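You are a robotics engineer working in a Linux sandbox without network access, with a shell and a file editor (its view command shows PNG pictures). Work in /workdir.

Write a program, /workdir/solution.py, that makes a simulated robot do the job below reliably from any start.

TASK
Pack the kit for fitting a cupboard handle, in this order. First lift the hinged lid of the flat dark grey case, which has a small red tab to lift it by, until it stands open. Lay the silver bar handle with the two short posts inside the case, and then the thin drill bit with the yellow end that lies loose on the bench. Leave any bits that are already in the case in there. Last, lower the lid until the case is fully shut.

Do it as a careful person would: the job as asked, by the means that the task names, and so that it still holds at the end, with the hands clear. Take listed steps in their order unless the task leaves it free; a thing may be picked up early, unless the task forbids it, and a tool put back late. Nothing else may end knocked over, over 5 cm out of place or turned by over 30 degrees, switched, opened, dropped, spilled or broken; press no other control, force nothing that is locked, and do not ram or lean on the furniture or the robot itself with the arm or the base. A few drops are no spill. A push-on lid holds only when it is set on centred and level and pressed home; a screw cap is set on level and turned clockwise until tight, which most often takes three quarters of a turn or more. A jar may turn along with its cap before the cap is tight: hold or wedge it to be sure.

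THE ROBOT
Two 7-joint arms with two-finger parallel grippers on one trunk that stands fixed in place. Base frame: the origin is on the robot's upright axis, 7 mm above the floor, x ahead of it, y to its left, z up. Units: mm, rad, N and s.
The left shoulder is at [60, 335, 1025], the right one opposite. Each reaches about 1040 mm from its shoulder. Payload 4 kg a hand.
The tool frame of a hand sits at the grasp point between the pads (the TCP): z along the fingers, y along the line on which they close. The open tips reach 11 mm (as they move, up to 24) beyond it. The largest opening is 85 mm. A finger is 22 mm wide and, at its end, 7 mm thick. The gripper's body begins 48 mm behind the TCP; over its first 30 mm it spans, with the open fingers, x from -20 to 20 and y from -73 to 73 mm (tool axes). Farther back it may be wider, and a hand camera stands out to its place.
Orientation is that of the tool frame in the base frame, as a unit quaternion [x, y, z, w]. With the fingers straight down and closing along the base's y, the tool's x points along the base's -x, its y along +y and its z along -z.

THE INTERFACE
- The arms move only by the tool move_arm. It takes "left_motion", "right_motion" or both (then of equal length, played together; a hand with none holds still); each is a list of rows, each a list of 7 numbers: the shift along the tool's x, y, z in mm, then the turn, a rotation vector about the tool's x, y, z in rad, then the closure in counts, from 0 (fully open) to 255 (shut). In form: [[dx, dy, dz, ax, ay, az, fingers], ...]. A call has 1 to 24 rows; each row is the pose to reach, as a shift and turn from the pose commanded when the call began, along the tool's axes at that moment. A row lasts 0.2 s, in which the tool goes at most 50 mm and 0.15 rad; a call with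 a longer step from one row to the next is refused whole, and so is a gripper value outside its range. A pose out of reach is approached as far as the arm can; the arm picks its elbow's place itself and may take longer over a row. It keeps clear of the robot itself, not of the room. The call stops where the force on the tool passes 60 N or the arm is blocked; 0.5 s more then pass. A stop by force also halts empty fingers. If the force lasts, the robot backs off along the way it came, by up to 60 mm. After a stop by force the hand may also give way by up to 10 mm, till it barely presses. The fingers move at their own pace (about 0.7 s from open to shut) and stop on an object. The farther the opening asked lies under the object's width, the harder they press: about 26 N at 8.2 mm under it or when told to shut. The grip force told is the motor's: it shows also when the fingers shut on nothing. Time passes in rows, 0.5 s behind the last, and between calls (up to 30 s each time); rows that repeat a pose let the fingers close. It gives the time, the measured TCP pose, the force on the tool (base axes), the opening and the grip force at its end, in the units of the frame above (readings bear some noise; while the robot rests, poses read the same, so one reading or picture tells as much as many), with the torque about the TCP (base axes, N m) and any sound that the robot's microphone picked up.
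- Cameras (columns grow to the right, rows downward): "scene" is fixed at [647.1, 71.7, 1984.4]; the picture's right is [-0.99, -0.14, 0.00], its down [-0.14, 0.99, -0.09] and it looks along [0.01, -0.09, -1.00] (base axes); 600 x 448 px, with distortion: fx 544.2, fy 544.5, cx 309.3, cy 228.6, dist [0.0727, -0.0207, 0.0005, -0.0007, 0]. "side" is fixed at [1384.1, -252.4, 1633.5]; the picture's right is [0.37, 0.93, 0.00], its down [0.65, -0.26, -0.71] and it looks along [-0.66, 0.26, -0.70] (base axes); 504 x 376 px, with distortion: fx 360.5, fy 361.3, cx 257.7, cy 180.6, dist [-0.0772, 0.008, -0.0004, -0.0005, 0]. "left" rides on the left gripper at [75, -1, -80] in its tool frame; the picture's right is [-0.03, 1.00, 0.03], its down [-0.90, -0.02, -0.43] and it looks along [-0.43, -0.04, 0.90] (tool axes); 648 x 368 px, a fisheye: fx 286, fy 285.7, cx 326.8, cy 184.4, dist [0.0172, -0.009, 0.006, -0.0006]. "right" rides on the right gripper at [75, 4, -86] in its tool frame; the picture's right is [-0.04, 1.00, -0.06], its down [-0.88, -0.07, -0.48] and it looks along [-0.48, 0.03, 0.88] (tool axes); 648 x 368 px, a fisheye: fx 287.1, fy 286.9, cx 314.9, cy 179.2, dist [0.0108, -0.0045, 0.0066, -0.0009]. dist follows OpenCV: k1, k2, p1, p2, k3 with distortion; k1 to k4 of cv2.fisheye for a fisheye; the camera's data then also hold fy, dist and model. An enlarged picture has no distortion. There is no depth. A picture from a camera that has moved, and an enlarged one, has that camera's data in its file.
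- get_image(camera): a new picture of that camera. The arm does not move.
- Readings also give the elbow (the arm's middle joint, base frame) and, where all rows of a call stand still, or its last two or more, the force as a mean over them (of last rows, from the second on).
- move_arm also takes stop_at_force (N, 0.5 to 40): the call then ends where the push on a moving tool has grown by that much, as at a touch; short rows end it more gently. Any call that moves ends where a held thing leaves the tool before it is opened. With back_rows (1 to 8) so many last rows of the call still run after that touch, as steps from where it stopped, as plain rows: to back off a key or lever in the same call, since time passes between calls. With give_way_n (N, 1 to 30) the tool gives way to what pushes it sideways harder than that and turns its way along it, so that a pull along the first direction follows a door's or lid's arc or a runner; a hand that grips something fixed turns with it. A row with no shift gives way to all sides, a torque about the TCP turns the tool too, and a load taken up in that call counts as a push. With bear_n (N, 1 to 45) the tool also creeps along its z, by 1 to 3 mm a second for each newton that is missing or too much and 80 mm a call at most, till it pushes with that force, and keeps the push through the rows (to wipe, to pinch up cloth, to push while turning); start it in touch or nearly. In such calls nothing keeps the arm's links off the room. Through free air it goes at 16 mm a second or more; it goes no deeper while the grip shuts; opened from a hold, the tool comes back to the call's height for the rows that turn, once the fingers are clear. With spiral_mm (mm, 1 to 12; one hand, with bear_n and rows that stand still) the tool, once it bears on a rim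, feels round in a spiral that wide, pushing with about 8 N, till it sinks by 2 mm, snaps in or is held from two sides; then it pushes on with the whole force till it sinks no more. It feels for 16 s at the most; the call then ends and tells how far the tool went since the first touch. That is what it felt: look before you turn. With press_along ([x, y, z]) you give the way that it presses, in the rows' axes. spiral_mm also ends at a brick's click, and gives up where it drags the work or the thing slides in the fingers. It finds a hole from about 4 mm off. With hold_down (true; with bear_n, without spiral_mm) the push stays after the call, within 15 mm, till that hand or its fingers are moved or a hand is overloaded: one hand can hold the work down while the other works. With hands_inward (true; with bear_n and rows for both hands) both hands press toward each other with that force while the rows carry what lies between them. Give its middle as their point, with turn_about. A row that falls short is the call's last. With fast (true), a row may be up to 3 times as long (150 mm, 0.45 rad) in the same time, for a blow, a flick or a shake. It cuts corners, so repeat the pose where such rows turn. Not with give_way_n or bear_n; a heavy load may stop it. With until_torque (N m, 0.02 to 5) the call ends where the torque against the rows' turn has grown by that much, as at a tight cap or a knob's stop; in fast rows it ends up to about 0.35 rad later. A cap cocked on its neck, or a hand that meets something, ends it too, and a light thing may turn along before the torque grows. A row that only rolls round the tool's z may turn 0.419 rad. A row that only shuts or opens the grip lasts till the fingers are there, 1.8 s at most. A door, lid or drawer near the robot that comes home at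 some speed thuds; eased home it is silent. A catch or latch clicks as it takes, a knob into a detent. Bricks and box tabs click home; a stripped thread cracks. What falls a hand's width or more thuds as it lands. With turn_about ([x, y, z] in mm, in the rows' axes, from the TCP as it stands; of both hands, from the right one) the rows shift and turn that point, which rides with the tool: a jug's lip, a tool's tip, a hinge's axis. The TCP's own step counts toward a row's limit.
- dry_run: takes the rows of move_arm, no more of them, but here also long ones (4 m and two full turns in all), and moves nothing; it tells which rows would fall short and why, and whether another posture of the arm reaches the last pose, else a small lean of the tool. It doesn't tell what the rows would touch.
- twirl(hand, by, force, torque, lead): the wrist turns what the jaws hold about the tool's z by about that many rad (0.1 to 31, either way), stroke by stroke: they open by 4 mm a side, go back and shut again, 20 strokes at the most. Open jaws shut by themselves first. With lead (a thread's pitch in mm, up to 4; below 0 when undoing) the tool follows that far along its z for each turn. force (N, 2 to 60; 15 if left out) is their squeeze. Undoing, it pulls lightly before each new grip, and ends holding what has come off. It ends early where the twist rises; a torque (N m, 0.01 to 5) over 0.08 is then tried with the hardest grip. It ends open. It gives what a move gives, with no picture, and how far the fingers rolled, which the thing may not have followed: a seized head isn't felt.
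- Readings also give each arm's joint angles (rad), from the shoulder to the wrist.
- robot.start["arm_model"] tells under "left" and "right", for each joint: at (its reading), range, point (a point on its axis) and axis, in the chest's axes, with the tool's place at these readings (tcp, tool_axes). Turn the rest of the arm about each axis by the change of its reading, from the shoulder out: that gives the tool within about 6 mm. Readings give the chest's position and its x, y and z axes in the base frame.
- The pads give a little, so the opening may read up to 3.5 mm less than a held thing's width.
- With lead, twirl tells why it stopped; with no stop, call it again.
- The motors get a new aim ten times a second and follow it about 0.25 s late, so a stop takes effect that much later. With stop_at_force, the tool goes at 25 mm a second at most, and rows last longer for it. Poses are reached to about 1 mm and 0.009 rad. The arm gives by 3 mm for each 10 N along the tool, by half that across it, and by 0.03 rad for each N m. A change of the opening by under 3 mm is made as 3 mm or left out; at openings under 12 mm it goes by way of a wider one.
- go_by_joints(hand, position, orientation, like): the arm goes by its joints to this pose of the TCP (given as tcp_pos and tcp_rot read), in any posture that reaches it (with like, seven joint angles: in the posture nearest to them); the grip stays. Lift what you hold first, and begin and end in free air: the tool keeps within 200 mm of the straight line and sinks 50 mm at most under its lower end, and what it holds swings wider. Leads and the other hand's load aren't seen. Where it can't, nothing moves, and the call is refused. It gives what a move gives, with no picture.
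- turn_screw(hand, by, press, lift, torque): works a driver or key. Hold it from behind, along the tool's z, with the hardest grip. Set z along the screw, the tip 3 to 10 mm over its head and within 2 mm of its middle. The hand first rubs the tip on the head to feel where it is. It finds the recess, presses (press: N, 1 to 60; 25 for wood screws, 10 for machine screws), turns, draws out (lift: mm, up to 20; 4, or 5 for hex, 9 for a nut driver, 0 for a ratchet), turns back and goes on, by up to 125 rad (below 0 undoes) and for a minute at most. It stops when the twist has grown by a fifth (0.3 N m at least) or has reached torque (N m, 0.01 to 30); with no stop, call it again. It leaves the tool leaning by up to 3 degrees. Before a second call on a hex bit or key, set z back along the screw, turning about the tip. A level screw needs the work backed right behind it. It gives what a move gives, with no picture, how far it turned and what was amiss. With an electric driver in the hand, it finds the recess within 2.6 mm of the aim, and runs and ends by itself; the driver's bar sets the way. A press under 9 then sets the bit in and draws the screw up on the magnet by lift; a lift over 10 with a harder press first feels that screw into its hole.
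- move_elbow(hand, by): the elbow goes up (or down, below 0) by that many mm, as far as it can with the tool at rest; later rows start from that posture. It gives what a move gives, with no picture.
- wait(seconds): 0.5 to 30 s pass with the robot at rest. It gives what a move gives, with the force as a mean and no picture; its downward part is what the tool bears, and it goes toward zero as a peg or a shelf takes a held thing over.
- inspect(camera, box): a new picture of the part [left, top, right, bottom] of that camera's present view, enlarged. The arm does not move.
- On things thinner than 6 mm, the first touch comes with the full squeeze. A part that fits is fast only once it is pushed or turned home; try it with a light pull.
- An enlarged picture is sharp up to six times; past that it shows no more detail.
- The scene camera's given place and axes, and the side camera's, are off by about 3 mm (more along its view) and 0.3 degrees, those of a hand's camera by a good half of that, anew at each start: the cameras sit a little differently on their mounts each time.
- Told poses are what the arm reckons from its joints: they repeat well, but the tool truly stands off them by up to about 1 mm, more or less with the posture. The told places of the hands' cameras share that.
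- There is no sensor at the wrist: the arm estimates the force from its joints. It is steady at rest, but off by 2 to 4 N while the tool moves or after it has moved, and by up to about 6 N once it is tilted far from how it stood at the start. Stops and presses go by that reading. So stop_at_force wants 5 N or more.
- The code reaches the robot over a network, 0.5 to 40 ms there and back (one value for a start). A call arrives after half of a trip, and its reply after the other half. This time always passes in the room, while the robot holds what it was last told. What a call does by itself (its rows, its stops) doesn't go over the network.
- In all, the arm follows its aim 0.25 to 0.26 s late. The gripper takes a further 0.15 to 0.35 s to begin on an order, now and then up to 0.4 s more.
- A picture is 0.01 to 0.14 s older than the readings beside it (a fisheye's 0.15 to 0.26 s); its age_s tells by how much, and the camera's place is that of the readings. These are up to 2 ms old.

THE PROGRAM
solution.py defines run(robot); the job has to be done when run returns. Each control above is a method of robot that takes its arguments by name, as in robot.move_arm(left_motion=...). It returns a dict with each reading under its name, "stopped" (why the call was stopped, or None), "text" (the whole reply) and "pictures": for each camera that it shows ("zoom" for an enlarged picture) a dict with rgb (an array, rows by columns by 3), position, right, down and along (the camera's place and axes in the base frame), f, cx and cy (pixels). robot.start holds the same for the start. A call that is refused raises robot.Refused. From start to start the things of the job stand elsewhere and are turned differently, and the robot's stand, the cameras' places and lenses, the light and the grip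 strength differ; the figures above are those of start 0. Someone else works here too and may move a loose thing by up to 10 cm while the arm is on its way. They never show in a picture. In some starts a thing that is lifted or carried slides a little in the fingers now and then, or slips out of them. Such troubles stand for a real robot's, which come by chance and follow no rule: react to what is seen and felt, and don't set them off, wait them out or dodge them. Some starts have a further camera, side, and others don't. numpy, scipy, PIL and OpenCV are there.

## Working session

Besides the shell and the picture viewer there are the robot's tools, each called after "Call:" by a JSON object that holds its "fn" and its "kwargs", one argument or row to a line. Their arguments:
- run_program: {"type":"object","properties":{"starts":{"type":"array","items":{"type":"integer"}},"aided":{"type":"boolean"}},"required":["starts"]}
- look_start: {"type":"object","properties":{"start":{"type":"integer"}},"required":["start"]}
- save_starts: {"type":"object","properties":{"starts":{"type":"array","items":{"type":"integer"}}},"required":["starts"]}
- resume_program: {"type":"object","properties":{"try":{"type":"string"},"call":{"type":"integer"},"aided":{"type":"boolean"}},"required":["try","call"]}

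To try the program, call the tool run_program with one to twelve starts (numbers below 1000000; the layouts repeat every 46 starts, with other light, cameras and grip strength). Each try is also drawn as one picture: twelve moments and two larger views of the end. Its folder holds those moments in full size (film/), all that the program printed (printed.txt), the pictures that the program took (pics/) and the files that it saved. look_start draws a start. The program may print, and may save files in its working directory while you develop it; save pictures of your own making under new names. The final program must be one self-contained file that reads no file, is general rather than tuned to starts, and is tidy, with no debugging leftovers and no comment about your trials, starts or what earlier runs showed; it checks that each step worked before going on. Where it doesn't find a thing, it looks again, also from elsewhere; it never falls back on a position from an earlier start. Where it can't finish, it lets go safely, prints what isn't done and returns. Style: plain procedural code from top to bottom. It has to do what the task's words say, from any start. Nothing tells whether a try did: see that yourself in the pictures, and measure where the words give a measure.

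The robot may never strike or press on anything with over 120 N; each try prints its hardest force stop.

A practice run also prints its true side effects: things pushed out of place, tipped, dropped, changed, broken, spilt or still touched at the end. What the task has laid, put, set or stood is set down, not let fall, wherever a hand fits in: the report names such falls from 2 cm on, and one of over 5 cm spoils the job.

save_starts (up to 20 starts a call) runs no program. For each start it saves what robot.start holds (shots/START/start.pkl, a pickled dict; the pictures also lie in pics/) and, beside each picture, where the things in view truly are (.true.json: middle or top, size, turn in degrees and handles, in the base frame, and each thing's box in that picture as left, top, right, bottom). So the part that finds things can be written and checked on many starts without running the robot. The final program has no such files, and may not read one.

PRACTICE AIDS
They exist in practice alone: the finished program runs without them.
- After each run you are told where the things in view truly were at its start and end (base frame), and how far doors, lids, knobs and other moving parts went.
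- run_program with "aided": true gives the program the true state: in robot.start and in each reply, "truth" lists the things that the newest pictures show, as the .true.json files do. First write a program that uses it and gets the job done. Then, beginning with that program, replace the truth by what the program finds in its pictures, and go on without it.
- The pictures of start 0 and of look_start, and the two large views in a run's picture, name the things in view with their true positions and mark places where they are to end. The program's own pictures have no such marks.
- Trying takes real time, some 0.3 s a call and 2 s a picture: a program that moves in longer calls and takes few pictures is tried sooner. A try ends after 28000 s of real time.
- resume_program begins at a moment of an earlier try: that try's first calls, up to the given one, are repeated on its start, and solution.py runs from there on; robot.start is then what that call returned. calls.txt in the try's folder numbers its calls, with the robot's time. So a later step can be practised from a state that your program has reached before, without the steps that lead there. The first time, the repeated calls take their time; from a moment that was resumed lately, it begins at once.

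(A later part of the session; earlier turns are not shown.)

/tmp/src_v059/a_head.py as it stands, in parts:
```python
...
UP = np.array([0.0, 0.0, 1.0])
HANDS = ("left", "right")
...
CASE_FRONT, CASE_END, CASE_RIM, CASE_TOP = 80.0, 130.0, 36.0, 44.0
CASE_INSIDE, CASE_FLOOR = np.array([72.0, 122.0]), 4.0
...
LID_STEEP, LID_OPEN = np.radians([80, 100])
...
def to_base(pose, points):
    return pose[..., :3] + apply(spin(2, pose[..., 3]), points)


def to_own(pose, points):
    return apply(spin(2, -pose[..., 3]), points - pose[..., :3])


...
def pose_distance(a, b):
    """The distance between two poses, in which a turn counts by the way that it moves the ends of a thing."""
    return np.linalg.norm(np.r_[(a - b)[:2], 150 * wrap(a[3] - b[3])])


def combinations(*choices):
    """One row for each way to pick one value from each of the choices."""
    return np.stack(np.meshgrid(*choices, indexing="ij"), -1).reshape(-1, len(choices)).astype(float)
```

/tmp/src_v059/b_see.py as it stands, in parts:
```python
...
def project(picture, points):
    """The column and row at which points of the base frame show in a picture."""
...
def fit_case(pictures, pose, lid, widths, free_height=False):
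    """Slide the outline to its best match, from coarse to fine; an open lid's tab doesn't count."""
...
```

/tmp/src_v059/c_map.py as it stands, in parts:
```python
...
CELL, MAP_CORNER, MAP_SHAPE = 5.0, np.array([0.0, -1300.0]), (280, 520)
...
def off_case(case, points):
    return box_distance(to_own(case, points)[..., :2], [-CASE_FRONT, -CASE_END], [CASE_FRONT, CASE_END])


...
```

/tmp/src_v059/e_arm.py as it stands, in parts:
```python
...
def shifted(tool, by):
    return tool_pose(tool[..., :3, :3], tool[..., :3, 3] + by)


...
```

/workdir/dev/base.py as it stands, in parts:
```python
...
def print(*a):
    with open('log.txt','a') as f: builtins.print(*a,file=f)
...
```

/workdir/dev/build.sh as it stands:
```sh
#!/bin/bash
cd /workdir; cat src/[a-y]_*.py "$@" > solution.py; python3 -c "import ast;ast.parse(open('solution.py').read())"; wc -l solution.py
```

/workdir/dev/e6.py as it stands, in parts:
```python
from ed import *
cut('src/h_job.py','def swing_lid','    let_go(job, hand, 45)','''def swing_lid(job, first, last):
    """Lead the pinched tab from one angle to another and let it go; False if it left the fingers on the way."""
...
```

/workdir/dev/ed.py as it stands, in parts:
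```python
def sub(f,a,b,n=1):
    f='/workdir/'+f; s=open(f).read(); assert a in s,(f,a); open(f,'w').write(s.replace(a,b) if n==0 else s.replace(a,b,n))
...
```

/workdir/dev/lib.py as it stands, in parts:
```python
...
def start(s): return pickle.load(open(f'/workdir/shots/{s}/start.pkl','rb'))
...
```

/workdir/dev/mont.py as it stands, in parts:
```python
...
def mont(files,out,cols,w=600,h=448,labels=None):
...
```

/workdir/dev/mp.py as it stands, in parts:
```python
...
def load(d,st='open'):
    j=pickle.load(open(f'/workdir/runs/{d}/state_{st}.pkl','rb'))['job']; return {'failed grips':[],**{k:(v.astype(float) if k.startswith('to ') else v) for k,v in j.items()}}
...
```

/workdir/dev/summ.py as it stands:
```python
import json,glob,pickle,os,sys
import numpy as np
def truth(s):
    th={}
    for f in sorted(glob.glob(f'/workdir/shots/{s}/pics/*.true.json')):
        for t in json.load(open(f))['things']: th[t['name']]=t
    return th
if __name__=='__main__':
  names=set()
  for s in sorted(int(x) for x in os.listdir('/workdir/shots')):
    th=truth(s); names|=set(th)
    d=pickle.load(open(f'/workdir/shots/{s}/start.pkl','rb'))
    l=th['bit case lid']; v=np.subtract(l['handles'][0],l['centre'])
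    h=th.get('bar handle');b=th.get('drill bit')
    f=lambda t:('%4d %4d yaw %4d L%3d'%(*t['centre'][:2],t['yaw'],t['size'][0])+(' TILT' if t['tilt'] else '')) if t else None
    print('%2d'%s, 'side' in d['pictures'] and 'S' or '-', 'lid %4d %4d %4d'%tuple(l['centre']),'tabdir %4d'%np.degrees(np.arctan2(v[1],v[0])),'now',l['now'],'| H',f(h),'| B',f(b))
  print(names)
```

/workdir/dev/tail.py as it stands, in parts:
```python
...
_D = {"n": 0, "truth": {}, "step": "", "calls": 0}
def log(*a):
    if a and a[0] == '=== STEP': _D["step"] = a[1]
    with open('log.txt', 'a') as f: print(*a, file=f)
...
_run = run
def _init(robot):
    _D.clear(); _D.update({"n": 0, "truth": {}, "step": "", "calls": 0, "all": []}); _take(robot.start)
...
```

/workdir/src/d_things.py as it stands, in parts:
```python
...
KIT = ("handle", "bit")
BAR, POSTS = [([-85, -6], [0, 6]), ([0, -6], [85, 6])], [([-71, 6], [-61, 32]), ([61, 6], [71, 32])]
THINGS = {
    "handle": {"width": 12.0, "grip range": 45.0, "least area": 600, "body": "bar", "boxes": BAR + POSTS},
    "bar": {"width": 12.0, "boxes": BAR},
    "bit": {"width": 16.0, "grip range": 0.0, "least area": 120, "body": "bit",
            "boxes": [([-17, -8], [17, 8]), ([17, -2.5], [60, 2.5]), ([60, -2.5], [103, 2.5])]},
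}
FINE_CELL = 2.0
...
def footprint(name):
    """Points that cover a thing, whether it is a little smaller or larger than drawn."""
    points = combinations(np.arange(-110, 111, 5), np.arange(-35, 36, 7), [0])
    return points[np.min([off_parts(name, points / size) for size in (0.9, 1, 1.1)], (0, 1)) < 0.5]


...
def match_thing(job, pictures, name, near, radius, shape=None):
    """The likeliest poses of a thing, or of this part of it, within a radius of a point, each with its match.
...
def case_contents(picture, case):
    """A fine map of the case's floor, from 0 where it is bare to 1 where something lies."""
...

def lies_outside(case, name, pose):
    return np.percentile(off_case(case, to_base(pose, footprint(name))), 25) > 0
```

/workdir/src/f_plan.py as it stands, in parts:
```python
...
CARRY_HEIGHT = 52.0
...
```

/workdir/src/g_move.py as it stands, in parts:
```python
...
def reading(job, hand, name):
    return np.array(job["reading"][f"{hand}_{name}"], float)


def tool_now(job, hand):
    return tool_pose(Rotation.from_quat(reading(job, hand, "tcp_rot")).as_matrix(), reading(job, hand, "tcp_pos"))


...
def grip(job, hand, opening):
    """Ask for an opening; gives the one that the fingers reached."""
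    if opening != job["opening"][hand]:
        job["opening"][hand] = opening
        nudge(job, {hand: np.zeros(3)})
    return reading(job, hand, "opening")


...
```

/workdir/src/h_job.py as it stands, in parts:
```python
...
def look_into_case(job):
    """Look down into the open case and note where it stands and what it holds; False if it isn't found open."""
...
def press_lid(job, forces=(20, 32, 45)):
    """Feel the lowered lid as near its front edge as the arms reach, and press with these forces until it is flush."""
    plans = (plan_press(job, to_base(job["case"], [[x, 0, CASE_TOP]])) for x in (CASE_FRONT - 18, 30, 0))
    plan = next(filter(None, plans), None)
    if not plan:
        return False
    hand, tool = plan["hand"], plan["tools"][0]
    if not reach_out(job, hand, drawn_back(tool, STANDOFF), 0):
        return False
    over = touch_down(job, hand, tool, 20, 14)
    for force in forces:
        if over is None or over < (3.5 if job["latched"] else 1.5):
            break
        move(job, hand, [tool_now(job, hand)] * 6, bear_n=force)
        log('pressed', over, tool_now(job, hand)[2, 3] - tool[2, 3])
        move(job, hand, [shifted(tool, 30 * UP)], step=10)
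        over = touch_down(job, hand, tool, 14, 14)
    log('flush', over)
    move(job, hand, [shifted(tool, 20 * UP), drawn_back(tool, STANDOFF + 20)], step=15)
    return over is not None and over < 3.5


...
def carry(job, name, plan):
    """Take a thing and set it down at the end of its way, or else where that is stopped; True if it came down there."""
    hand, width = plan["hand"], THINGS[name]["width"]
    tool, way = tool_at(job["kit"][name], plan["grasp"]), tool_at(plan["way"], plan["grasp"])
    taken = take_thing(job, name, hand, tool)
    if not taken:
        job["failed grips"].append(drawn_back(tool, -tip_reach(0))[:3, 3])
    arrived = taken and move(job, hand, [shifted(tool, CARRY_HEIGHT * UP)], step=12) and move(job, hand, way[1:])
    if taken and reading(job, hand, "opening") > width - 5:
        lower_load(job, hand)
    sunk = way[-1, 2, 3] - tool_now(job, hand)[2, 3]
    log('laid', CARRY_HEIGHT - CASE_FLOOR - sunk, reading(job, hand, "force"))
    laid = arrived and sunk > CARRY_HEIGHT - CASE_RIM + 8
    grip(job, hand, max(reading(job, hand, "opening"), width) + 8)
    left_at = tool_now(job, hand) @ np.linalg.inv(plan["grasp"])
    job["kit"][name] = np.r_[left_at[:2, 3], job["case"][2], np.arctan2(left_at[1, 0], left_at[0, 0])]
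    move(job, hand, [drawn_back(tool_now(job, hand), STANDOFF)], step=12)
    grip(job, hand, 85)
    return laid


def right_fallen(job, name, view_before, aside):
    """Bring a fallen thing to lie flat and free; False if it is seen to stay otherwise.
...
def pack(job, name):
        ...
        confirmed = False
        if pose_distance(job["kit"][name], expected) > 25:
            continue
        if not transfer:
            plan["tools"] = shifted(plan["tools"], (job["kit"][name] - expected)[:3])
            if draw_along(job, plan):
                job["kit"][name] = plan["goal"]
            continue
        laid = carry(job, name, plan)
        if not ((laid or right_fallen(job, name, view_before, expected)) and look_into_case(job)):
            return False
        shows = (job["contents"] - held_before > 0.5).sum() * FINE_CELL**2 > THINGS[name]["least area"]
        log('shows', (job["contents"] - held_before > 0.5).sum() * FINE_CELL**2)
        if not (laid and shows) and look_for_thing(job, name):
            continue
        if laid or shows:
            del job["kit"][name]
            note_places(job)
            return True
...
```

```bash
cd /workdir; ls runs/065_start1075 | head -60 | tr '\n' ' '; echo; awk '/=== STEP handle/,/=== STEP shut/' runs/065_start1075/log.txt | cut -c1-230; cat dev/mont.py | head -40; cat dev/lib.py
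```

```text
calls.txt film film.png log.txt maps.pkl pics printed.txt solution.py state_back.pkl state_bit.pkl state_feel.pkl state_handle.pkl state_open.pkl state_raise.pkl state_shut.pkl state_survey.pkl view01.pkl view02.pkl view03.pkl view04.pkl view05.pkl view06.pkl view07.pkl view08.pkl view09.pkl view10.pkl view11.pkl view12.pkl view13.pkl view14.pkl view15.pkl view16.pkl view17.pkl view18.pkl view19.pkl view20.pkl view21.pkl view22.pkl 
=== STEP handle
  62 go_b l n0 t139 [ 523.2  164.8 1186.1] F [-0.4  1.9 -1.6] w 85.2 0.0 q [-0.3  0.1 -0.   1.5  0.   1.1  1.1] {'dq': 0.03} 
  63 go_b l n0 t143 [ 297.4  289.4 1166.1] F [2.7 1.4 0. ] w 85.2 0.1 q [-0.2 -0.2 -0.   1.6 -0.   1.7  0. ] {'dq': 0.02} 
  PIC 12 scene T case None lid None H None None B None
plan_transfer ['handle'] {'cost': 3.78, 'hand': 'right', 'grasp': [0.17, 0.0, -0.98], 'way': array([563.3,  81.9, 892.4,  -4.1])} 0.5s
  65 go_b r n0 t146 [ 696.9 -255.   934.7] F [ 0.1  0.9 -0.4] w 0.0 25.1 q [ 0.1  0.8  0.   1.1  0.1  1.1 -0.6] {'dq': 0.02} 
  66 move r n1 t148 [ 696.8 -254.9  935.2] F [ 0.   0.7 -0.3] w 85.2 0.0 q [ 0.1  0.8  0.   1.1  0.1  1.1 -0.6]  
  PIC 13 right T case None lid None H None None B None
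see handle [(0.86, array([ 707.8, -247.7,  840.4,   36.8])), (0.37, array([ 608.4, -235.1,  840.4,  142.3]))]
  68 move r n1 t150 [ 696.8 -254.9  935.2] F [ 0.   0.7 -0.3] w 35.6 0.1 q [ 0.1  0.8  0.   1.1  0.1  1.1 -0.6]  
  69 move r n3 t151 [ 705.6 -248.7  905.8] F [ 0.9  0.8 -0.1] w 35.6 0.1 q [ 0.1  0.8  0.   1.1  0.1  1.1 -0.6]  
  70 move r n13 t155 [ 706.8 -249.2  872.6] F [-0.5  0.3  0.7] w 35.6 0.3 q [ 0.1  0.9  0.   1.1  0.1  1.  -0.6] {'stop_at_force': 7} ["stopped in row 13 (right hand): the force on the tool changed by as much as was asked; the com
  71 move r n1 t156 [ 707.7 -249.9  874.7] F [ 0.3 -0.1  2.5] w 11.5 31.9 q [ 0.1  0.9  0.   1.1  0.1  1.  -0.6]  
  72 move r n4 t157 [ 705.8 -247.9  915.6] F [ 0.2  0.8 -1.1] w 11.5 31.9 q [ 0.1  0.8  0.   1.1  0.1  1.1 -0.6]  
  73 move r n24 t163 [595.9  81.6 917.2] F [-0.6  0.  -1.7] w 11.5 31.7 q [ 0.8  0.9 -0.2  0.9  0.1  1.2  0.6]  
  74 move r n12 t166 [561.7  81.8 917.8] F [-0.1 -0.6 -1. ] w 11.5 31.4 q [ 0.9  0.8 -0.2  1.   0.1  1.2  0.7]  
  75 move r n21 t168 [561.2  82.3 890.4] F [-0.5  0.4 -0.2] w 0.0 25.6 q [ 0.9  0.9 -0.2  1.1  0.1  1.1  0.7] {'stop_at_force': 7} ['stopped in row 10 (right hand): the held thing left the tool; the commanded pose is now the measu
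laid 20.45448397337077 [-0.5  0.4 -0.2]
  76 move r n1 t169 [561.1  82.3 890.3] F [-0.6  0.3  0. ] w 20.1 0.0 q [ 0.9  0.9 -0.2  1.1  0.1  1.1  0.7]  
  77 move r n6 t171 [548.8  83.1 959.9] F [ 0.3 -1.  -0.9] w 20.1 0.0 q [ 0.9  0.8 -0.2  1.   0.1  1.3  0.8]  
  78 move r n1 t173 [548.9  83.1 959.8] F [ 0.3 -1.  -0.7] w 85.2 0.1 q [ 0.9  0.8 -0.2  1.   0.1  1.3  0.8]  
carry ['handle'] -> True case [574.9 132.2 840.4 -94.1] real 514
  79 go_b r n0 t177 [ 550.1  103.1 1006. ] F [ 0.2 -0.2 -0.1] w 85.2 0.1 q [ 0.7  0.8  0.   0.9 -0.   1.3 -0.5] {'dq': 0.02} 
  PIC 14 right T case None lid None H None None B None
match [0.7 0. ]
look_into_case [] -> True case [576.4 132.1 840.4 -94.1] real 525
shows 2900.0
=== STEP bit
  81 go_b r n0 t180 [ 298.8 -299.6 1166.4] F [1.  0.5 0.3] w 85.2 0.2 q [ 0.1 -0.2 -0.   1.6 -0.   1.7 -0. ] {'dq': 0.01} 
  PIC 15 scene T case None lid None H None None B None
plan_transfer ['bit'] {'cost': 3.04, 'hand': 'right', 'grasp': [0.17, 0.0, -0.98], 'way': array([493.4,  92.9, 892.4, 100.9])} 0.7s
  83 go_b r n0 t187 [ 518.  -231.5  934.9] F [-0.7  0.1 -0.7] w 85.2 0.0 q [ 0.1  0.4 -0.   1.7  0.2  1.   1.7] {'dq': 0.03} 
  PIC 16 right T case None lid None H None None B None
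see bit [(1.0, array([ 520. , -220.1,  840.4,   81.5])), (0.31, array([ 533.2, -134.5,  840.4,  261.2]))]
  85 move r n1 t189 [ 517.9 -231.8  934.7] F [-0.8  0.  -0.4] w 40.0 0.1 q [ 0.1  0.5 -0.   1.7  0.2  1.   1.7]  
  86 move r n3 t190 [ 520.1 -221.5  905.8] F [ 0.1 -0.2 -0.1] w 40.0 0.0 q [ 0.1  0.5 -0.   1.7  0.2  0.9  1.7]  
  87 move r n13 t193 [ 519.5 -222.1  866.7] F [ 0.3 -0.2  0.1] w 40.0 0.0 q [ 0.1  0.6 -0.   1.8  0.2  0.8  1.7] {'stop_at_force': 7} 
  88 move r n1 t195 [ 519.5 -222.   866.7] F [ 0.  -0.1 -0.5] w 16.1 31.3 q [ 0.1  0.6 -0.   1.8  0.2  0.8  1.7]  
  89 move r n5 t196 [ 519.5 -221.7  919.1] F [ 1.1 -0.1 -1.1] w 16.1 31.7 q [ 0.1  0.5 -0.   1.7  0.2  0.9  1.7]  
  90 move r n24 t202 [492.7  91.  917.4] F [-0.3 -0.8 -1.4] w 16.1 31.8 q [0.7 0.7 0.  1.2 0.2 1.1 2. ]  
  91 move r n21 t206 [493.2  91.  870.9] F [ 0.3 -1.2  0.8] w 16.1 31.8 q [0.7 0.8 0.1 1.3 0.1 1.  2. ] {'stop_at_force': 7} ["stopped in row 18 (right hand): the force on the tool changed by as much as was asked; the commanded po
laid 0.9544839733707704 [ 0.3 -1.2  0.8]
  92 move r n1 t207 [493.2  91.1 870.9] F [ 0.4 -1.2  0.3] w 23.9 0.0 q [0.7 0.8 0.1 1.3 0.1 1.  2. ]  
  93 move r n6 t209 [494.9  78.8 940.2] F [ 0.8 -0.1 -0.8] w 23.9 0.2 q [0.7 0.7 0.  1.2 0.1 1.2 2. ]  
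  94 move r n1 t211 [494.9  78.8 940.3] F [ 0.8  0.  -0.8] w 84.9 0.0 q [0.7 0.7 0.  1.2 0.1 1.2 2. ]  
carry ['bit'] -> True case [576.4 132.1 840.4 -94.1] real 610
  95 go_b r n0 t219 [ 551.4  102.5 1006.3] F [ 0.8  0.9 -0.4] w 85.2 0.1 q [ 0.7  0.8  0.   0.9 -0.   1.3 -0.5] {'dq': 0.03} 
  PIC 17 right T case None lid None H None None B None
match [0.7 0. ]
look_into_case [] -> True case [576.6 131.8 840.4 -94.1] real 628
shows 1064.0
=== STEP shut
import sys,cv2,numpy as np
def mont(files,out,cols,w=600,h=448,labels=None):
    ims=[]
    for i,f in enumerate(files):
        im=cv2.imread(f) if isinstance(f,str) else f
        s=min(w/im.shape[1],h/im.shape[0]); im=cv2.resize(im,None,fx=s,fy=s,interpolation=cv2.INTER_AREA if s<1 else cv2.INTER_CUBIC)
        c=np.zeros((h,w,3),np.uint8); c[:min(h,im.shape[0]),:min(w,im.shape[1])]=im[:h,:w]
        if labels: cv2.putText(c,str(labels[i]),(5,22),0,0.7,(0,0,255),2)
        ims.append(c)
    while len(ims)%cols: ims.append(np.zeros((h,w,3),np.uint8))
    cv2.imwrite(out,np.vstack([np.hstack(ims[i:i+cols]) for i in range(0,len(ims),cols)]))
import glob,pickle,sys,time,json
sys.path.insert(0,'/workdir/dev')
from mont import mont
from summ import truth
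for _f in sorted(glob.glob('/workdir/src/[a-y]_*.py')): exec(compile(open(_f).read(),_f,'exec'))
def start(s): return pickle.load(open(f'/workdir/shots/{s}/start.pkl','rb'))
def true_case(T):
    L=T['bit case lid']; c=np.array(L['centre']); t=np.array(L['handles'][0]); p=np.array(L['pivot']); f=unit((t-p)*[1,1,0]); 
    return np.array([c[0],c[1],c[2]-40,np.arctan2(f[1],f[0])])
np.set_printoptions(precision=2,suppress=True,linewidth=200)
```

```bash
cd /workdir; ls runs/065_start1075/pics; python3 - <<'E'
import sys; sys.path.insert(0,'dev')
from lib import *
ims=[pickle.load(open('runs/065_start1075/view%02d.pkl'%n,'rb'))['picture']['rgb'][...,::-1].copy() for n in (11,14,15,17)]
mont(ims,'dev/m0.png',2,800,500,['11','14','15','17'])
E
```

```text
000_left.json
000_left.png
000_right.json
000_right.png
000_scene.json
000_scene.png
000_side.json
000_side.png
005_scene.json
005_scene.png
006_scene.json
006_scene.png
007_side.json
007_side.png
008_scene.json
008_scene.png
009_zoom.json
009_zoom.png
010_scene.json
010_scene.png
011_zoom.json
011_zoom.png
022_left.json
022_left.png
036_left.json
036_left.png
073_left.json
073_left.png
078_left.json
078_left.png
082_zoom.json
082_zoom.png
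085_right.json
085_right.png
101_right.json
101_right.png
103_zoom.json
103_zoom.png
106_right.json
106_right.png
120_right.json
120_right.png
124_left.json
124_left.png
157_scene.json
157_scene.png
176_scene.json
176_scene.png
179_left.json
179_left.png
190_left.json
190_left.png
```

View /workdir/dev/m0.png

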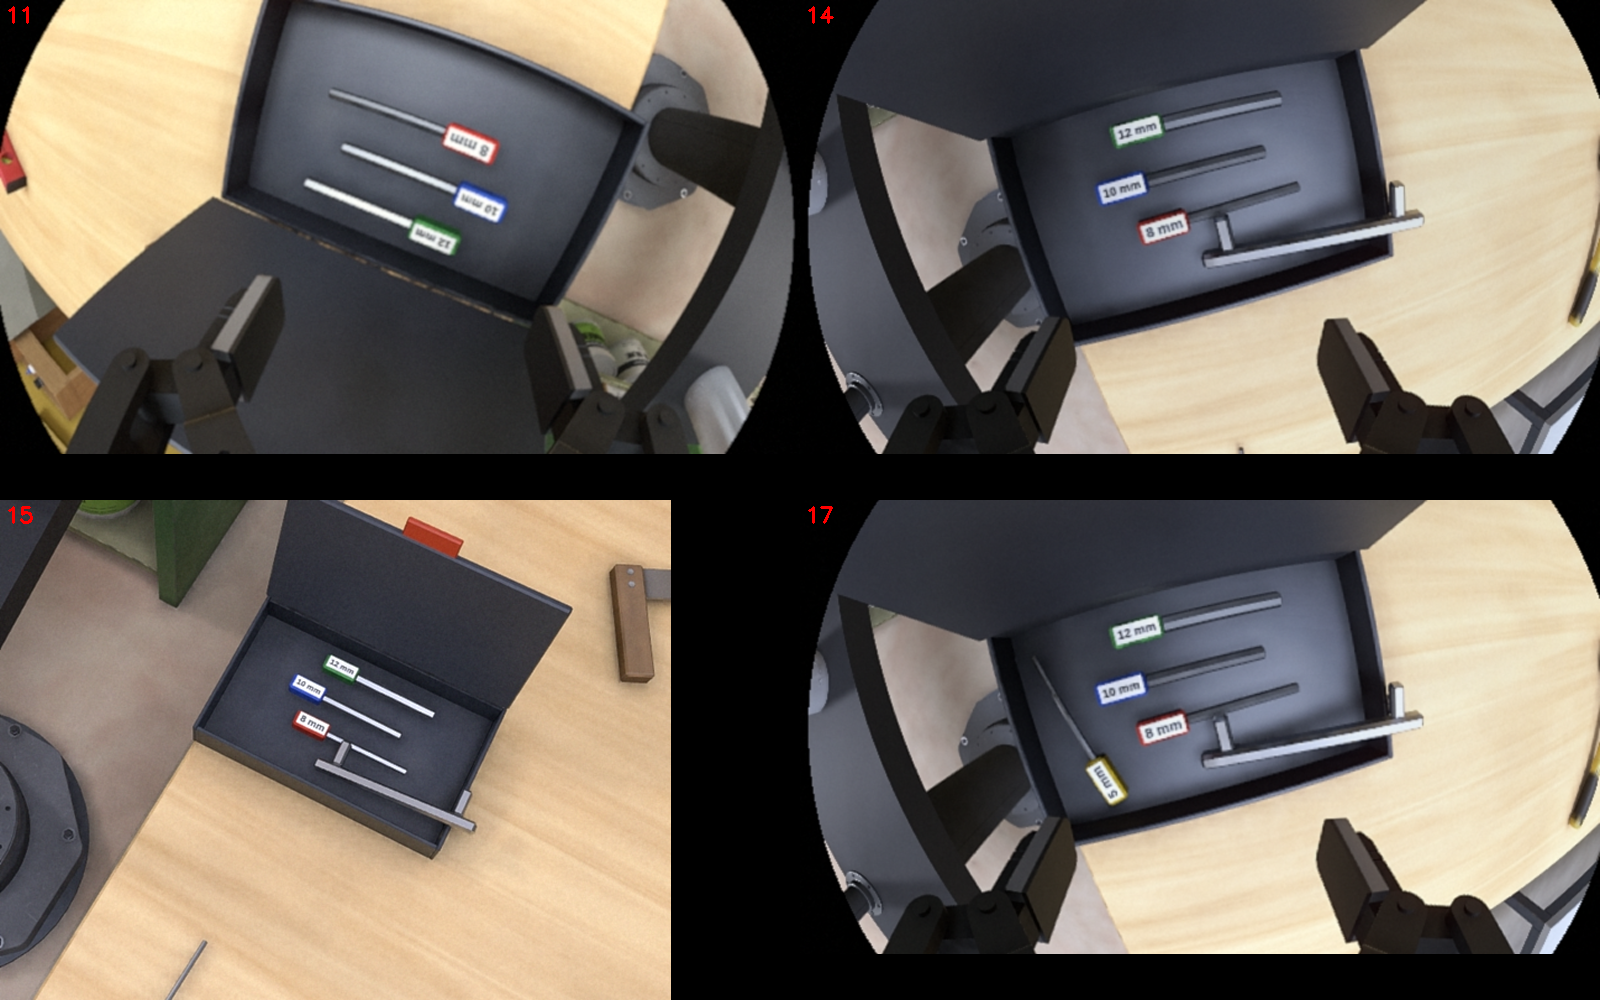

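```bash
cd /workdir; cat runs/065_start1075/printed.txt | cut -c1-400; ls runs/065_start1075/film; grep -n "see handle" runs/065_start1075/log.txt; python3 - <<'E'
import sys; sys.path.insert(0,'dev')
from lib import *
p=pickle.load(open('runs/065_start1075/view13.pkl','rb'))['picture']
im=cv2.resize(p['rgb'][...,::-1].copy(),None,fx=2,fy=2)
pose=np.array([707.8,-247.7,840.4+6,np.radians(36.8)])
for u in project(p,to_base(pose,footprint('handle'))): cv2.circle(im,tuple((2*u+.5).astype(int)),1,(0,0,255),-1)
cv2.imwrite('dev/m0.png',im)
E
```

```text
Not done: the lid isn't fully shut.
00_0s.png
01_16s.png
02_30s.png
03_54s.png
04_85s.png
05_102s.png
06_134s.png
07_163s.png
08_219s.png
09_261s.png
10_304s.png
11_358s.png
10:see handle [(0.85, array([ 707.6, -246.7,  840.8,   36.8])), (0.07, array([ 712.2, -278.5,  840.8,  170.7]))]
111:see handle [(0.86, array([ 707.8, -247.7,  840.4,   36.8])), (0.37, array([ 608.4, -235.1,  840.4,  142.3]))]
```

View /workdir/dev/m0.png

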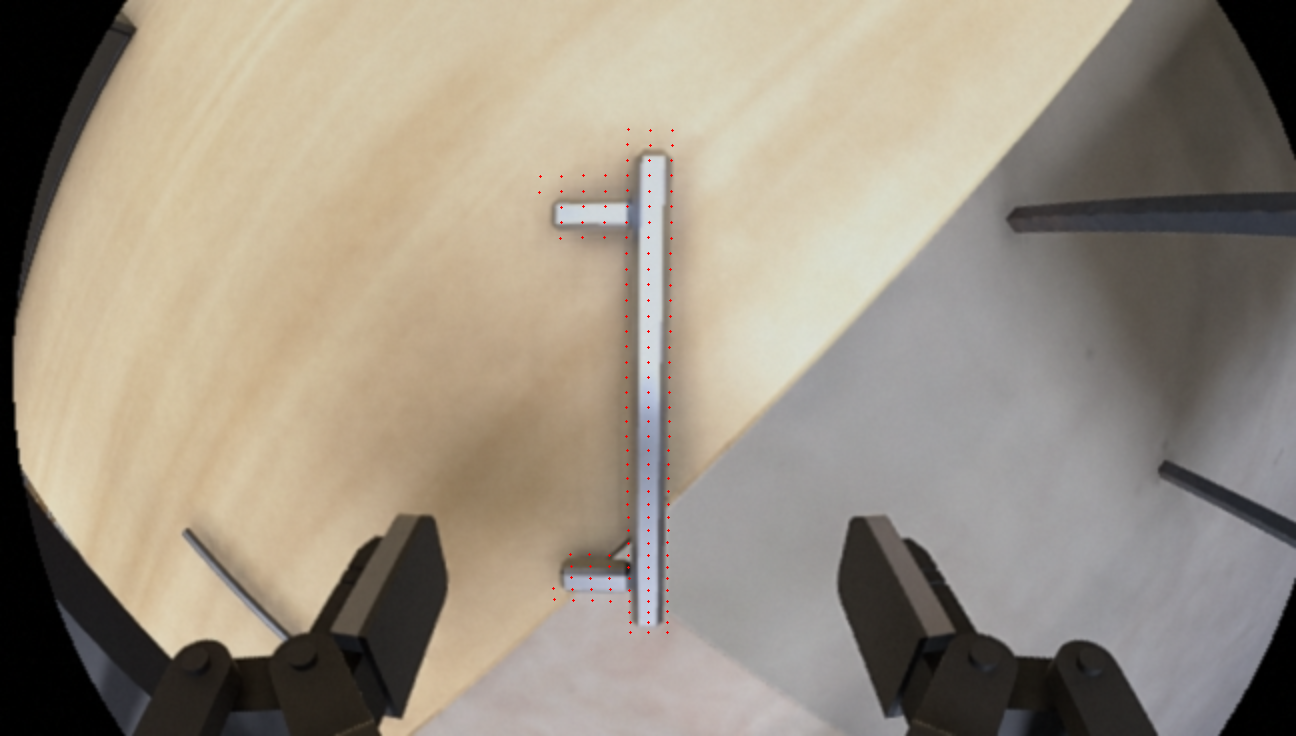

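```bash
cd /workdir; sed -n 64,78p runs/065_start1075/calls.txt | cut -c1-140; cat > dev/x10.py <<'E'
def run(robot):
    for c in ('right', 'scene'):
        r = robot.get_image(camera=c)
        print(r['right_tcp_pos'], r['right_opening'], [(t['centre'], t['yaw']) for t in r['truth'] if t['name'] == 'bar handle'])
E
dev/build.sh dev/x10.py
cat > dev/lc.py <<'E'
import sys; sys.path.insert(0,'/workdir/dev')
from lib import *
import re,os
out=[]
for d in sorted(glob.glob('/workdir/runs/0[56]*_start*')):
    if not os.path.exists(d+'/log.txt') or not os.path.exists(d+'/maps.pkl'): continue
    L=open(d+'/log.txt').read()
    for m in re.finditer(r"carry \['(\w+)'\] -> True.*?PIC (\d+) (\w+)",L,re.S):
        if m.group(3) not in HANDS: continue
        out.append((d,m.group(1),int(m.group(2))))
pickle.dump(out,open('/tmp/laid.pkl','wb')); print(len(out))
E
python3 dev/lc.py
```

```text
64 142.6 s inspect
65 146.3 s go_by_joints
66 148.0 s move_arm
67 148.0 s get_image
68 150.3 s move_arm
69 151.4 s move_arm
70 154.8 s move_arm
71 156.1 s move_arm
72 157.4 s move_arm
73 162.8 s move_arm
74 165.7 s move_arm
75 167.9 s move_arm
76 169.2 s move_arm
77 170.9 s move_arm
78 172.6 s move_arm
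1721 solution.py
169
```

Call:
{"fn": "resume_program", "kwargs": {
  "try": "065_start1075",
  "call": 70,
  "aided": true
}}

```text
start 1075: the program crashed; ended at 155 s after 1 calls; force stops 0; side effects: bit case was pushed out of place; cabinet pull is still touched; picture: runs/066_start1075/film.png
truly, at the start (base frame, mm): bit case lid middle [619.0, 82.0, 881.0], turned to -0.0 degrees (shut 0.0, open 100.0); bar handle middle [700.0, -238.0, 847.0], turned 36.0 degrees; bit case top [620.0, 84.0, 845.0], turned -14.0 degrees; drill bit middle [526.0, -178.0, 849.0], turned 82.0 degrees; bit case middle [620.0, 84.0, 859.0], turned -14.0 degrees
truly, at the end (base frame, mm): bit case lid middle [583.0, 222.0, 967.0], turned to 100.0 degrees (shut 0.0, open 100.0); bar handle middle [767.0, -196.0, 847.0], turned 36.0 degrees; bit case top [576.0, 131.0, 845.0], turned -4.0 degrees; drill bit middle [526.0, -178.0, 849.0], turned 82.0 degrees; drill bit middle [586.0, 113.0, 852.0], turned -4.0 degrees; bit case middle [576.0, 131.0, 859.0], turned -4.0 degrees; drill bit middle [568.0, 148.0, 852.0], turned -4.0 degrees; drill bit middle [591.0, 182.0, 852.0], turned -4.0 degrees
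truly, parts that move: bit case lid turns from 0 (shut) to 100 (open) degrees: -0 at the start, -0 to 100 on the way, 100 at the end
Traceback (most recent call last):
  File "solution.py", line 1721, in run
    print(r['right_tcp_pos'], r['right_opening'], [(t['centre'], t['yaw']) for t in r['truth'] if t['name'] == 'bar handle'])
          ~^^^^^^^^^^^^^^^^^
KeyError: 'right_tcp_pos'
```

```bash
cd /workdir; cat > dev/lc2.py <<'E'
import sys; sys.path.insert(0,'/workdir/dev')
from lib import *
from multiprocessing import Pool
cv2.setNumThreads(1)
def f(e):
    d,name,n=e
    v=pickle.load(open(d+'/view%02d.pkl'%n,'rb')); m=pickle.load(open(d+'/maps.pkl','rb'))
    if name not in v['kit']: return None
    p=v['picture']; case=fit_case([p],v['case'],LID_OPEN,(10,5,1.5)); pose=v['kit'][name]
    if off_case(case,pose[:3])>0: return None
    job={'to edge':np.full(MAP_SHAPE,100.),'to clutter':np.full(MAP_SHAPE,100.),'kit':{},'case':case}
    near=pose+[0,0,CASE_FLOOR,0]
    r=match_thing(job,[p],name,near,30)
    c=case_contents(p,case)
    cover=[]
    for (lo,hi) in THINGS[name]['boxes']:
        pts=combinations(np.linspace(lo[0],hi[0],12)[1:-1],np.linspace(lo[1],hi[1],5)[1:-1],[0])
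        cells=((to_own(case,to_base(pose,pts))[:,:2]+CASE_INSIDE)/FINE_CELL).T
        cover.append(ndimage.map_coordinates(ndimage.grey_dilation(c,7),cells,order=1).mean())
    return e,[(round(float(a),2),round(float(pose_distance(b,pose)))) for a,b in r[:2]],np.array(cover)
if __name__=='__main__':
    R=[r for r in Pool(2).map(f,pickle.load(open('/tmp/laid.pkl','rb'))) if r]
    pickle.dump(R,open('/tmp/laid2.pkl','wb'))
    for name in KIT:
        S=[r for r in R if r[0][1]==name]; print(name,len(S))
        print(' match',np.percentile([r[1][0][0] if r[1] else 0 for r in S],[0,5,25,50,100]),' dist',np.percentile([r[1][0][1] if r[1] else 999 for r in S],[50,75,90,95,100]))
        for r in sorted(S,key=lambda r:r[2][:2].min())[:8]: print('  ',r[0][0][-14:],r[0][2],r[1],r[2])
E
time python3 dev/lc2.py
```

```text
handle 84
 match [0.25 0.52 0.68 0.72 0.84]  dist [  3.     5.25   7.7    9.   465.  ]
   /065_start1075 14 [(0.25, 48), (0.15, 281)] [0.17 1.   0.02 0.69]
   /056_start1036 16 [(0.48, 4), (0.32, 470)] [0.8  0.98 0.52 0.96]
   ns/050_start70 14 [(0.46, 5), (0.33, 467)] [0.8  0.82 0.66 0.9 ]
   /065_start1080 14 [(0.51, 8), (0.47, 465)] [0.99 0.83 0.97 0.95]
   /055_start1026 21 [(0.56, 7), (0.25, 52)] [0.97 0.93 0.99 0.94]
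   /065_start1076 14 [(0.75, 11), (-0.07, 334)] [1.   0.93 0.98 0.39]
   /055_start1027 25 [(0.67, 7), (0.26, 90)] [1.   0.97 0.94 0.99]
   /065_start1077 19 [(0.72, 5), (0.24, 70)] [1.   0.98 1.   0.99]
bit 85
 match [-0.29 -0.02  0.17  0.24  0.66]  dist [159.  436.  442.6 445.6 452. ]
   ns/050_start76 22 [(0.29, 441), (-0.03, 254)] [1.   0.52 0.48]
   /056_start1042 17 [(0.2, 443), (-0.4, 310)] [1.   0.6  0.25]
   ns/050_start37 17 [(-0.04, 346), (-0.15, 276)] [1.   0.65 0.64]
   /055_start1023 18 [(0.15, 33), (-0.19, 356)] [1.   0.7  0.52]
   /056_start1035 25 [(0.26, 46), (0.2, 446)] [1.   0.71 0.59]
   /055_start1028 17 [(0.14, 23), (-0.16, 443)] [1.   0.72 0.5 ]
   ns/050_start32 17 [(0.2, 441), (0.12, 26)] [1.   0.73 0.56]
   /061_start1059 22 [(0.48, 28)] [1.   0.73 0.49]
real	1m8.501s
user	2m9.690s
sys	0m4.442s
```

```bash
cd /workdir; cat > dev/lc3.py <<'E'
import sys; sys.path.insert(0,'/workdir/dev')
from lib import *
from multiprocessing import Pool
cv2.setNumThreads(1)
def f(e):
    d,name,n=e
    v=pickle.load(open(d+'/view%02d.pkl'%n,'rb'))
    p=v['picture']; case=fit_case([p],v['case'],LID_OPEN,(10,5,1.5)); pose=v['kit'][name]
    return e,case,pose,case_contents(p,case)
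if __name__=='__main__':
    R=Pool(2).map(f,pickle.load(open('/tmp/laid.pkl','rb')))
    pickle.dump(R,open('/tmp/laid3.pkl','wb'))
    for name in KIT:
      for k,dil in ((1.5,9),(1.6,9),(1.5,11),(1.6,11),(1.7,11)):
        out=[]
        for e,case,pose,c in R:
            if e[1]!=name: continue
            ends=to_base(pose,np.outer([-k,k],[THINGS[name]['grip range'],0,0]))
            cells=((to_own(case,ends)[:,:2]+CASE_INSIDE)/FINE_CELL).T
            out.append((round(float(ndimage.map_coordinates(ndimage.grey_dilation(c,dil),cells,order=1).min()),2),e[0][-13:]))
        print(name,k,dil,sorted(out)[:6])
E
python3 dev/lc3.py
```

```text
handle 1.5 9 [(0.1, '065_start1075'), (0.67, 's/050_start70'), (0.74, '056_start1036'), (0.9, '065_start1080'), (0.98, '055_start1026'), (0.98, '055_start1027')]
handle 1.6 9 [(0.1, '065_start1075'), (0.64, 's/050_start70'), (0.71, '056_start1036'), (0.89, '065_start1080'), (0.97, '055_start1027'), (0.98, '055_start1026')]
handle 1.5 11 [(0.1, '065_start1075'), (0.76, '056_start1036'), (0.79, 's/050_start70'), (0.93, '065_start1080'), (0.98, '055_start1026'), (0.98, '055_start1030')]
handle 1.6 11 [(0.1, '065_start1075'), (0.64, 's/050_start70'), (0.72, '056_start1036'), (0.89, '065_start1080'), (0.98, '055_start1026'), (0.98, '055_start1027')]
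handle 1.7 11 [(0.1, '065_start1075'), (0.64, 's/050_start70'), (0.7, '056_start1036'), (0.89, '065_start1080'), (0.98, '055_start1026'), (0.98, '055_start1027')]
bit 1.5 9 [(0.99, '055_start1030'), (1.0, '054_start1012'), (1.0, '054_start1013'), (1.0, '054_start1014'), (1.0, '054_start1015'), (1.0, '054_start1016')]
bit 1.6 9 [(0.99, '055_start1030'), (1.0, '054_start1012'), (1.0, '054_start1013'), (1.0, '054_start1014'), (1.0, '054_start1015'), (1.0, '054_start1016')]
bit 1.5 11 [(0.99, '055_start1030'), (1.0, '054_start1012'), (1.0, '054_start1013'), (1.0, '054_start1014'), (1.0, '054_start1015'), (1.0, '054_start1016')]
bit 1.6 11 [(0.99, '055_start1030'), (1.0, '054_start1012'), (1.0, '054_start1013'), (1.0, '054_start1014'), (1.0, '054_start1015'), (1.0, '054_start1016')]
bit 1.7 11 [(0.99, '055_start1030'), (1.0, '054_start1012'), (1.0, '054_start1013'), (1.0, '054_start1014'), (1.0, '054_start1015'), (1.0, '054_start1016')]
```

```bash
cd /workdir; for n in handle bit; do echo $n True $(grep -h "carry \['$n'\] -> True" runs/*/log.txt | wc -l); grep -L "NOTE emulated" runs/*/log.txt | xargs grep -c "carry \['$n'\] -> False" | grep -v ":0" | sed 's/runs.//; s/.log.txt//' | tr '\n' ' '; echo; done; echo emulated; grep -l "NOTE emulated" runs/*/log.txt | while read f; do echo $f $(grep -c "carry \['bit" $f) $(cat $(dirname $f)/printed.txt | head -c 60); done; grep -h "^flush\|^pressed" runs/0[56]*/log.txt | awk '/pressed/{printf "%.0f ", $2}' | tr ' ' '\n' | sort -n | uniq -c | tr '\n' ' '
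```

```text
handle True 104
050_start28:2 050_start42:1 050_start44:1 050_start73:3 050_start76:1 054_start1018:1 055_start1024:2 055_start1026:1 055_start1027:2 056_start1034:1 056_start1035:1 056_start1043:1 057_start1036:1 057_start1046:1 057_start1050:1 057_start1056:1 061_start1059:1 061_start1060:2 061_start1062:1 061_start1066:3 062_start1067:1 062_start1068:1 065_start1060:3 065_start1077:1 065_start1079:1 065_start1084:1 
bit True 85

emulated
runs/035_start39/log.txt 0 False
runs/036_start29/log.txt 0 True
runs/038_start39/log.txt 0 True
runs/042_start39/log.txt 0 True True
runs/043_start39/log.txt 0 True True
runs/044_start29/log.txt 0 False False
runs/045_start35/log.txt 0 False False
runs/046_start29/log.txt 0 False False
runs/047_start35/log.txt 0 True True
runs/048_start29/log.txt 0 True True
runs/049_start39/log.txt 3 False False
     11 4       3 5      41 6       3 16       5 18       1 19 
```

```bash
cd /workdir/dev; cat ed.py; python3 - <<'E'
from ed import *
sub('src/d_things.py','''    "handle": {"width": 12.0, "grip range": 45.0, "least area": 600, "body": "bar", "boxes": BAR + POSTS},
''','''    "handle": {"width": 12.0, "grip range": 45.0, "shows to": 72.0, "least area": 600, "body": "bar",
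               "boxes": BAR + POSTS},
''')
sub('src/d_things.py','''"grip range": 0.0, "least area": 120''','''"grip range": 0.0, "shows to": 8.0, "least area": 120''')
sub('src/d_things.py','''def lies_outside(case, name, pose):''','''def lies_as_laid(job, name):
    """Whether the case's contents show toward both ends of the place at which a thing was let go."""
    ends = to_base(job["kit"][name], np.outer([-1, 1], [THINGS[name]["shows to"], 0, 0]))
    cells = (to_own(job["case"], ends)[:, :2] + CASE_INSIDE) / FINE_CELL
    return ndimage.map_coordinates(ndimage.grey_dilation(job["contents"], 9), cells.T, order=1).min() > 0.5


def lies_outside(case, name, pose):''')
sub('src/h_job.py','''    laid = arrived and sunk > CARRY_HEIGHT - CASE_RIM + 8
''','''    laid = arrived and reading(job, hand, "opening") > width - 5 and sunk > CARRY_HEIGHT - CASE_RIM + 8
''')
sub('src/h_job.py','''        laid = carry(job, name, plan)
        if not ((laid or right_fallen(job, name, view_before, expected)) and look_into_case(job)):
''','''        laid = carry(job, name, plan) and look_into_case(job) and lies_as_laid(job, name)
        if not (laid or right_fallen(job, name, view_before, expected) and look_into_case(job)):
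''')
sub('src/h_job.py','''        if over is None or over < (3.5 if job["latched"] else 1.5):
''','''        if over is None or not (3.5 if job["latched"] else 1.5) < over < 12:
''')
E
cd ..; dev/build.sh dev/tail.py
```

```text
def sub(f,a,b,n=1):
    f='/workdir/'+f; s=open(f).read(); assert a in s,(f,a); open(f,'w').write(s.replace(a,b) if n==0 else s.replace(a,b,n))
def cut(f,a,b,new):
    f='/workdir/'+f; s=open(f).read(); i=s.index(a); j=s.index(b,i+1) if b else len(s); open(f,'w').write(s[:i]+new+s[j:])
1803 solution.py
```

Call:
{"fn": "run_program", "kwargs": {
  "starts": [1075],
  "aided": true
}}

```text
start 1075: the program ran to its end; ended at 310 s after 139 calls; force stops 0; side effects: none; picture: runs/067_start1075/film.png
truly, at the start (base frame, mm): bit case lid middle [619.0, 82.0, 881.0], turned to -0.0 degrees (shut 0.0, open 100.0); bar handle middle [700.0, -238.0, 847.0], turned 36.0 degrees; bit case top [620.0, 84.0, 845.0], turned -14.0 degrees; drill bit middle [526.0, -178.0, 849.0], turned 82.0 degrees; bit case middle [620.0, 84.0, 859.0], turned -14.0 degrees
truly, at the end (base frame, mm): bit case lid middle [620.0, 82.0, 881.0], turned to -0.0 degrees (shut 0.0, open 100.0); bar handle middle [601.0, 49.0, 851.0], turned -14.0 degrees; bit case top [620.0, 84.0, 845.0], turned -14.0 degrees; drill bit middle [672.0, 66.0, 853.0], turned 150.0 degrees
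truly, parts that move: bit case lid turns from 0 (shut) to 100 (open) degrees: -0 at the start, -0 to 100 on the way, -0 at the end
The handle and the bit are in the case, and the lid is shut.
```

```bash
cd /workdir; awk '/=== STEP handle/,/=== STEP bit/' runs/067_start1075/log.txt | grep -vE "go_b|move . n1 " | sed -E 's/ q \[[^]]*\]//' | cut -c1-200
```

```text
=== STEP handle
  PIC 12 scene T case [576. 131. 841. -94.] lid 99.8 H [ 707.1 -247.7  841.    36. ] [841.0, 854.0] B [ 520.  -220.6  841.    82. ]
plan_transfer ['handle'] {'cost': 3.75, 'hand': 'right', 'grasp': [0.17, 0.0, -0.98], 'way': array([563.5,  82.4, 892.4,  -3.1])} 0.6s
  PIC 13 right T case [576. 131. 841. -94.] lid 99.8 H [ 707.1 -247.7  841.    36. ] [841.0, 854.0] B [ 520.  -220.6  841.    82. ]
see handle [(0.89, array([ 707.7, -247.3,  840.4,   36.9])), (0.38, array([ 608.6, -235.3,  840.4,  142.2]))]
  69 move r n3 t150 [ 706.  -248.2  905.1] F [-0.8 -0.2  0.3] w 36.0 0.0  
  70 move r n13 t153 [ 706.1 -248.5  866.9] F [-0.4  0.6  0.6] w 36.0 0.1 {'stop_at_force': 7} 
  72 move r n5 t156 [ 706.7 -248.4  918.6] F [-0.3 -0.4 -1.6] w 11.5 31.5  
  73 move r n24 t161 [595.2  80.9 917.9] F [-0.5  1.1 -0.4] w 11.5 32.1  
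  74 move r n12 t164 [561.2  81.7 919.3] F [-0.5  0.8 -0.8] w 11.5 32.0  
  75 move r n22 t168 [561.4  82.3 874.9] F [-0.9  0.1  1.1] w 12.1 31.9 {'stop_at_force': 7} ["stopped in row 19 (right hand): the force on the tool changed by as much as was asked; the commanded pose
laid 4.95448397337077 [-0.9  0.1  1.1]
  77 move r n6 t171 [548.4  82.3 944.2] F [ 0.8  0.  -0.8] w 20.1 0.1  
carry ['handle'] -> True case [574.2 132.9 840.4 -93.1] real 427
  PIC 14 right T case [576. 131. 841. -94.] lid 99.8 H [562.4  81.  845.   -3. ] [845.0, 865.0] B [ 520.  -220.6  841.    82. ]
match [0.8 0. ]
look_into_case [] -> True case [576.4 132.3 840.4 -93.7] real 435
shows 3336.0
=== STEP bit
```

```bash
cd /workdir; cat > dev/x10.py <<'E'
# emulated: handle gripped off its middle at the first take; bit slipping near the rim
_move = move
def move(job, hand, tools, step=25.0, **o):
    if len(tools) == 24 and not o and _D.get('slip') and _D['step'] == 'bit' and job['opening'][hand] == 0 and job['lid'] and off_case(job['case'], tools[-1, :3, 3]) < 0:
        want = _D['slip'].pop(0)
        tips = tools[:, :3, 3] + 24 * tools[:, :3, 2]
        fine = np.linspace(0, 23, 231); off = np.interp(fine, np.arange(24), off_case(job['case'], tips))
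        t = min(fine[np.argmax(off < max(want, off.min() + .5))], 22.99); k = int(t)
        _move(job, hand, [*tools[:k + 1], shifted(tools[k], (t - k) * (tools[k + 1] - tools[k])[:3, 3])], step)
        grip(job, hand, 30); _move(job, hand, [shifted(tool_now(job, hand), 15 * UP)]); grip(job, hand, 0); log('NOTE emulated', want)
        return False
    return _move(job, hand, tools, step, **o)
_carry = carry
def carry(job, name, plan):
    if name == 'handle' and _D.get('off'):
        off = _D.pop('off'); job['kit'][name] = np.r_[to_base(job['kit'][name], [off, 0, 0]), job['kit'][name][3]]; log('NOTE emulated off', off)
    return _carry(job, name, plan)
def run(robot):
    _init(robot); rnd = np.random.default_rng(int(abs(np.sum(robot.start['left_tcp_pos'])) * 10))
    _D['off'] = rnd.choice([-66, 66, -42, 42, 35, -35]); _D['slip'] = [rnd.choice([25, 12, 2, -6, -16, -28])]
    _run(robot)
E
dev/build.sh dev/tail.py dev/x10.py
```

```text
1824 solution.py
```

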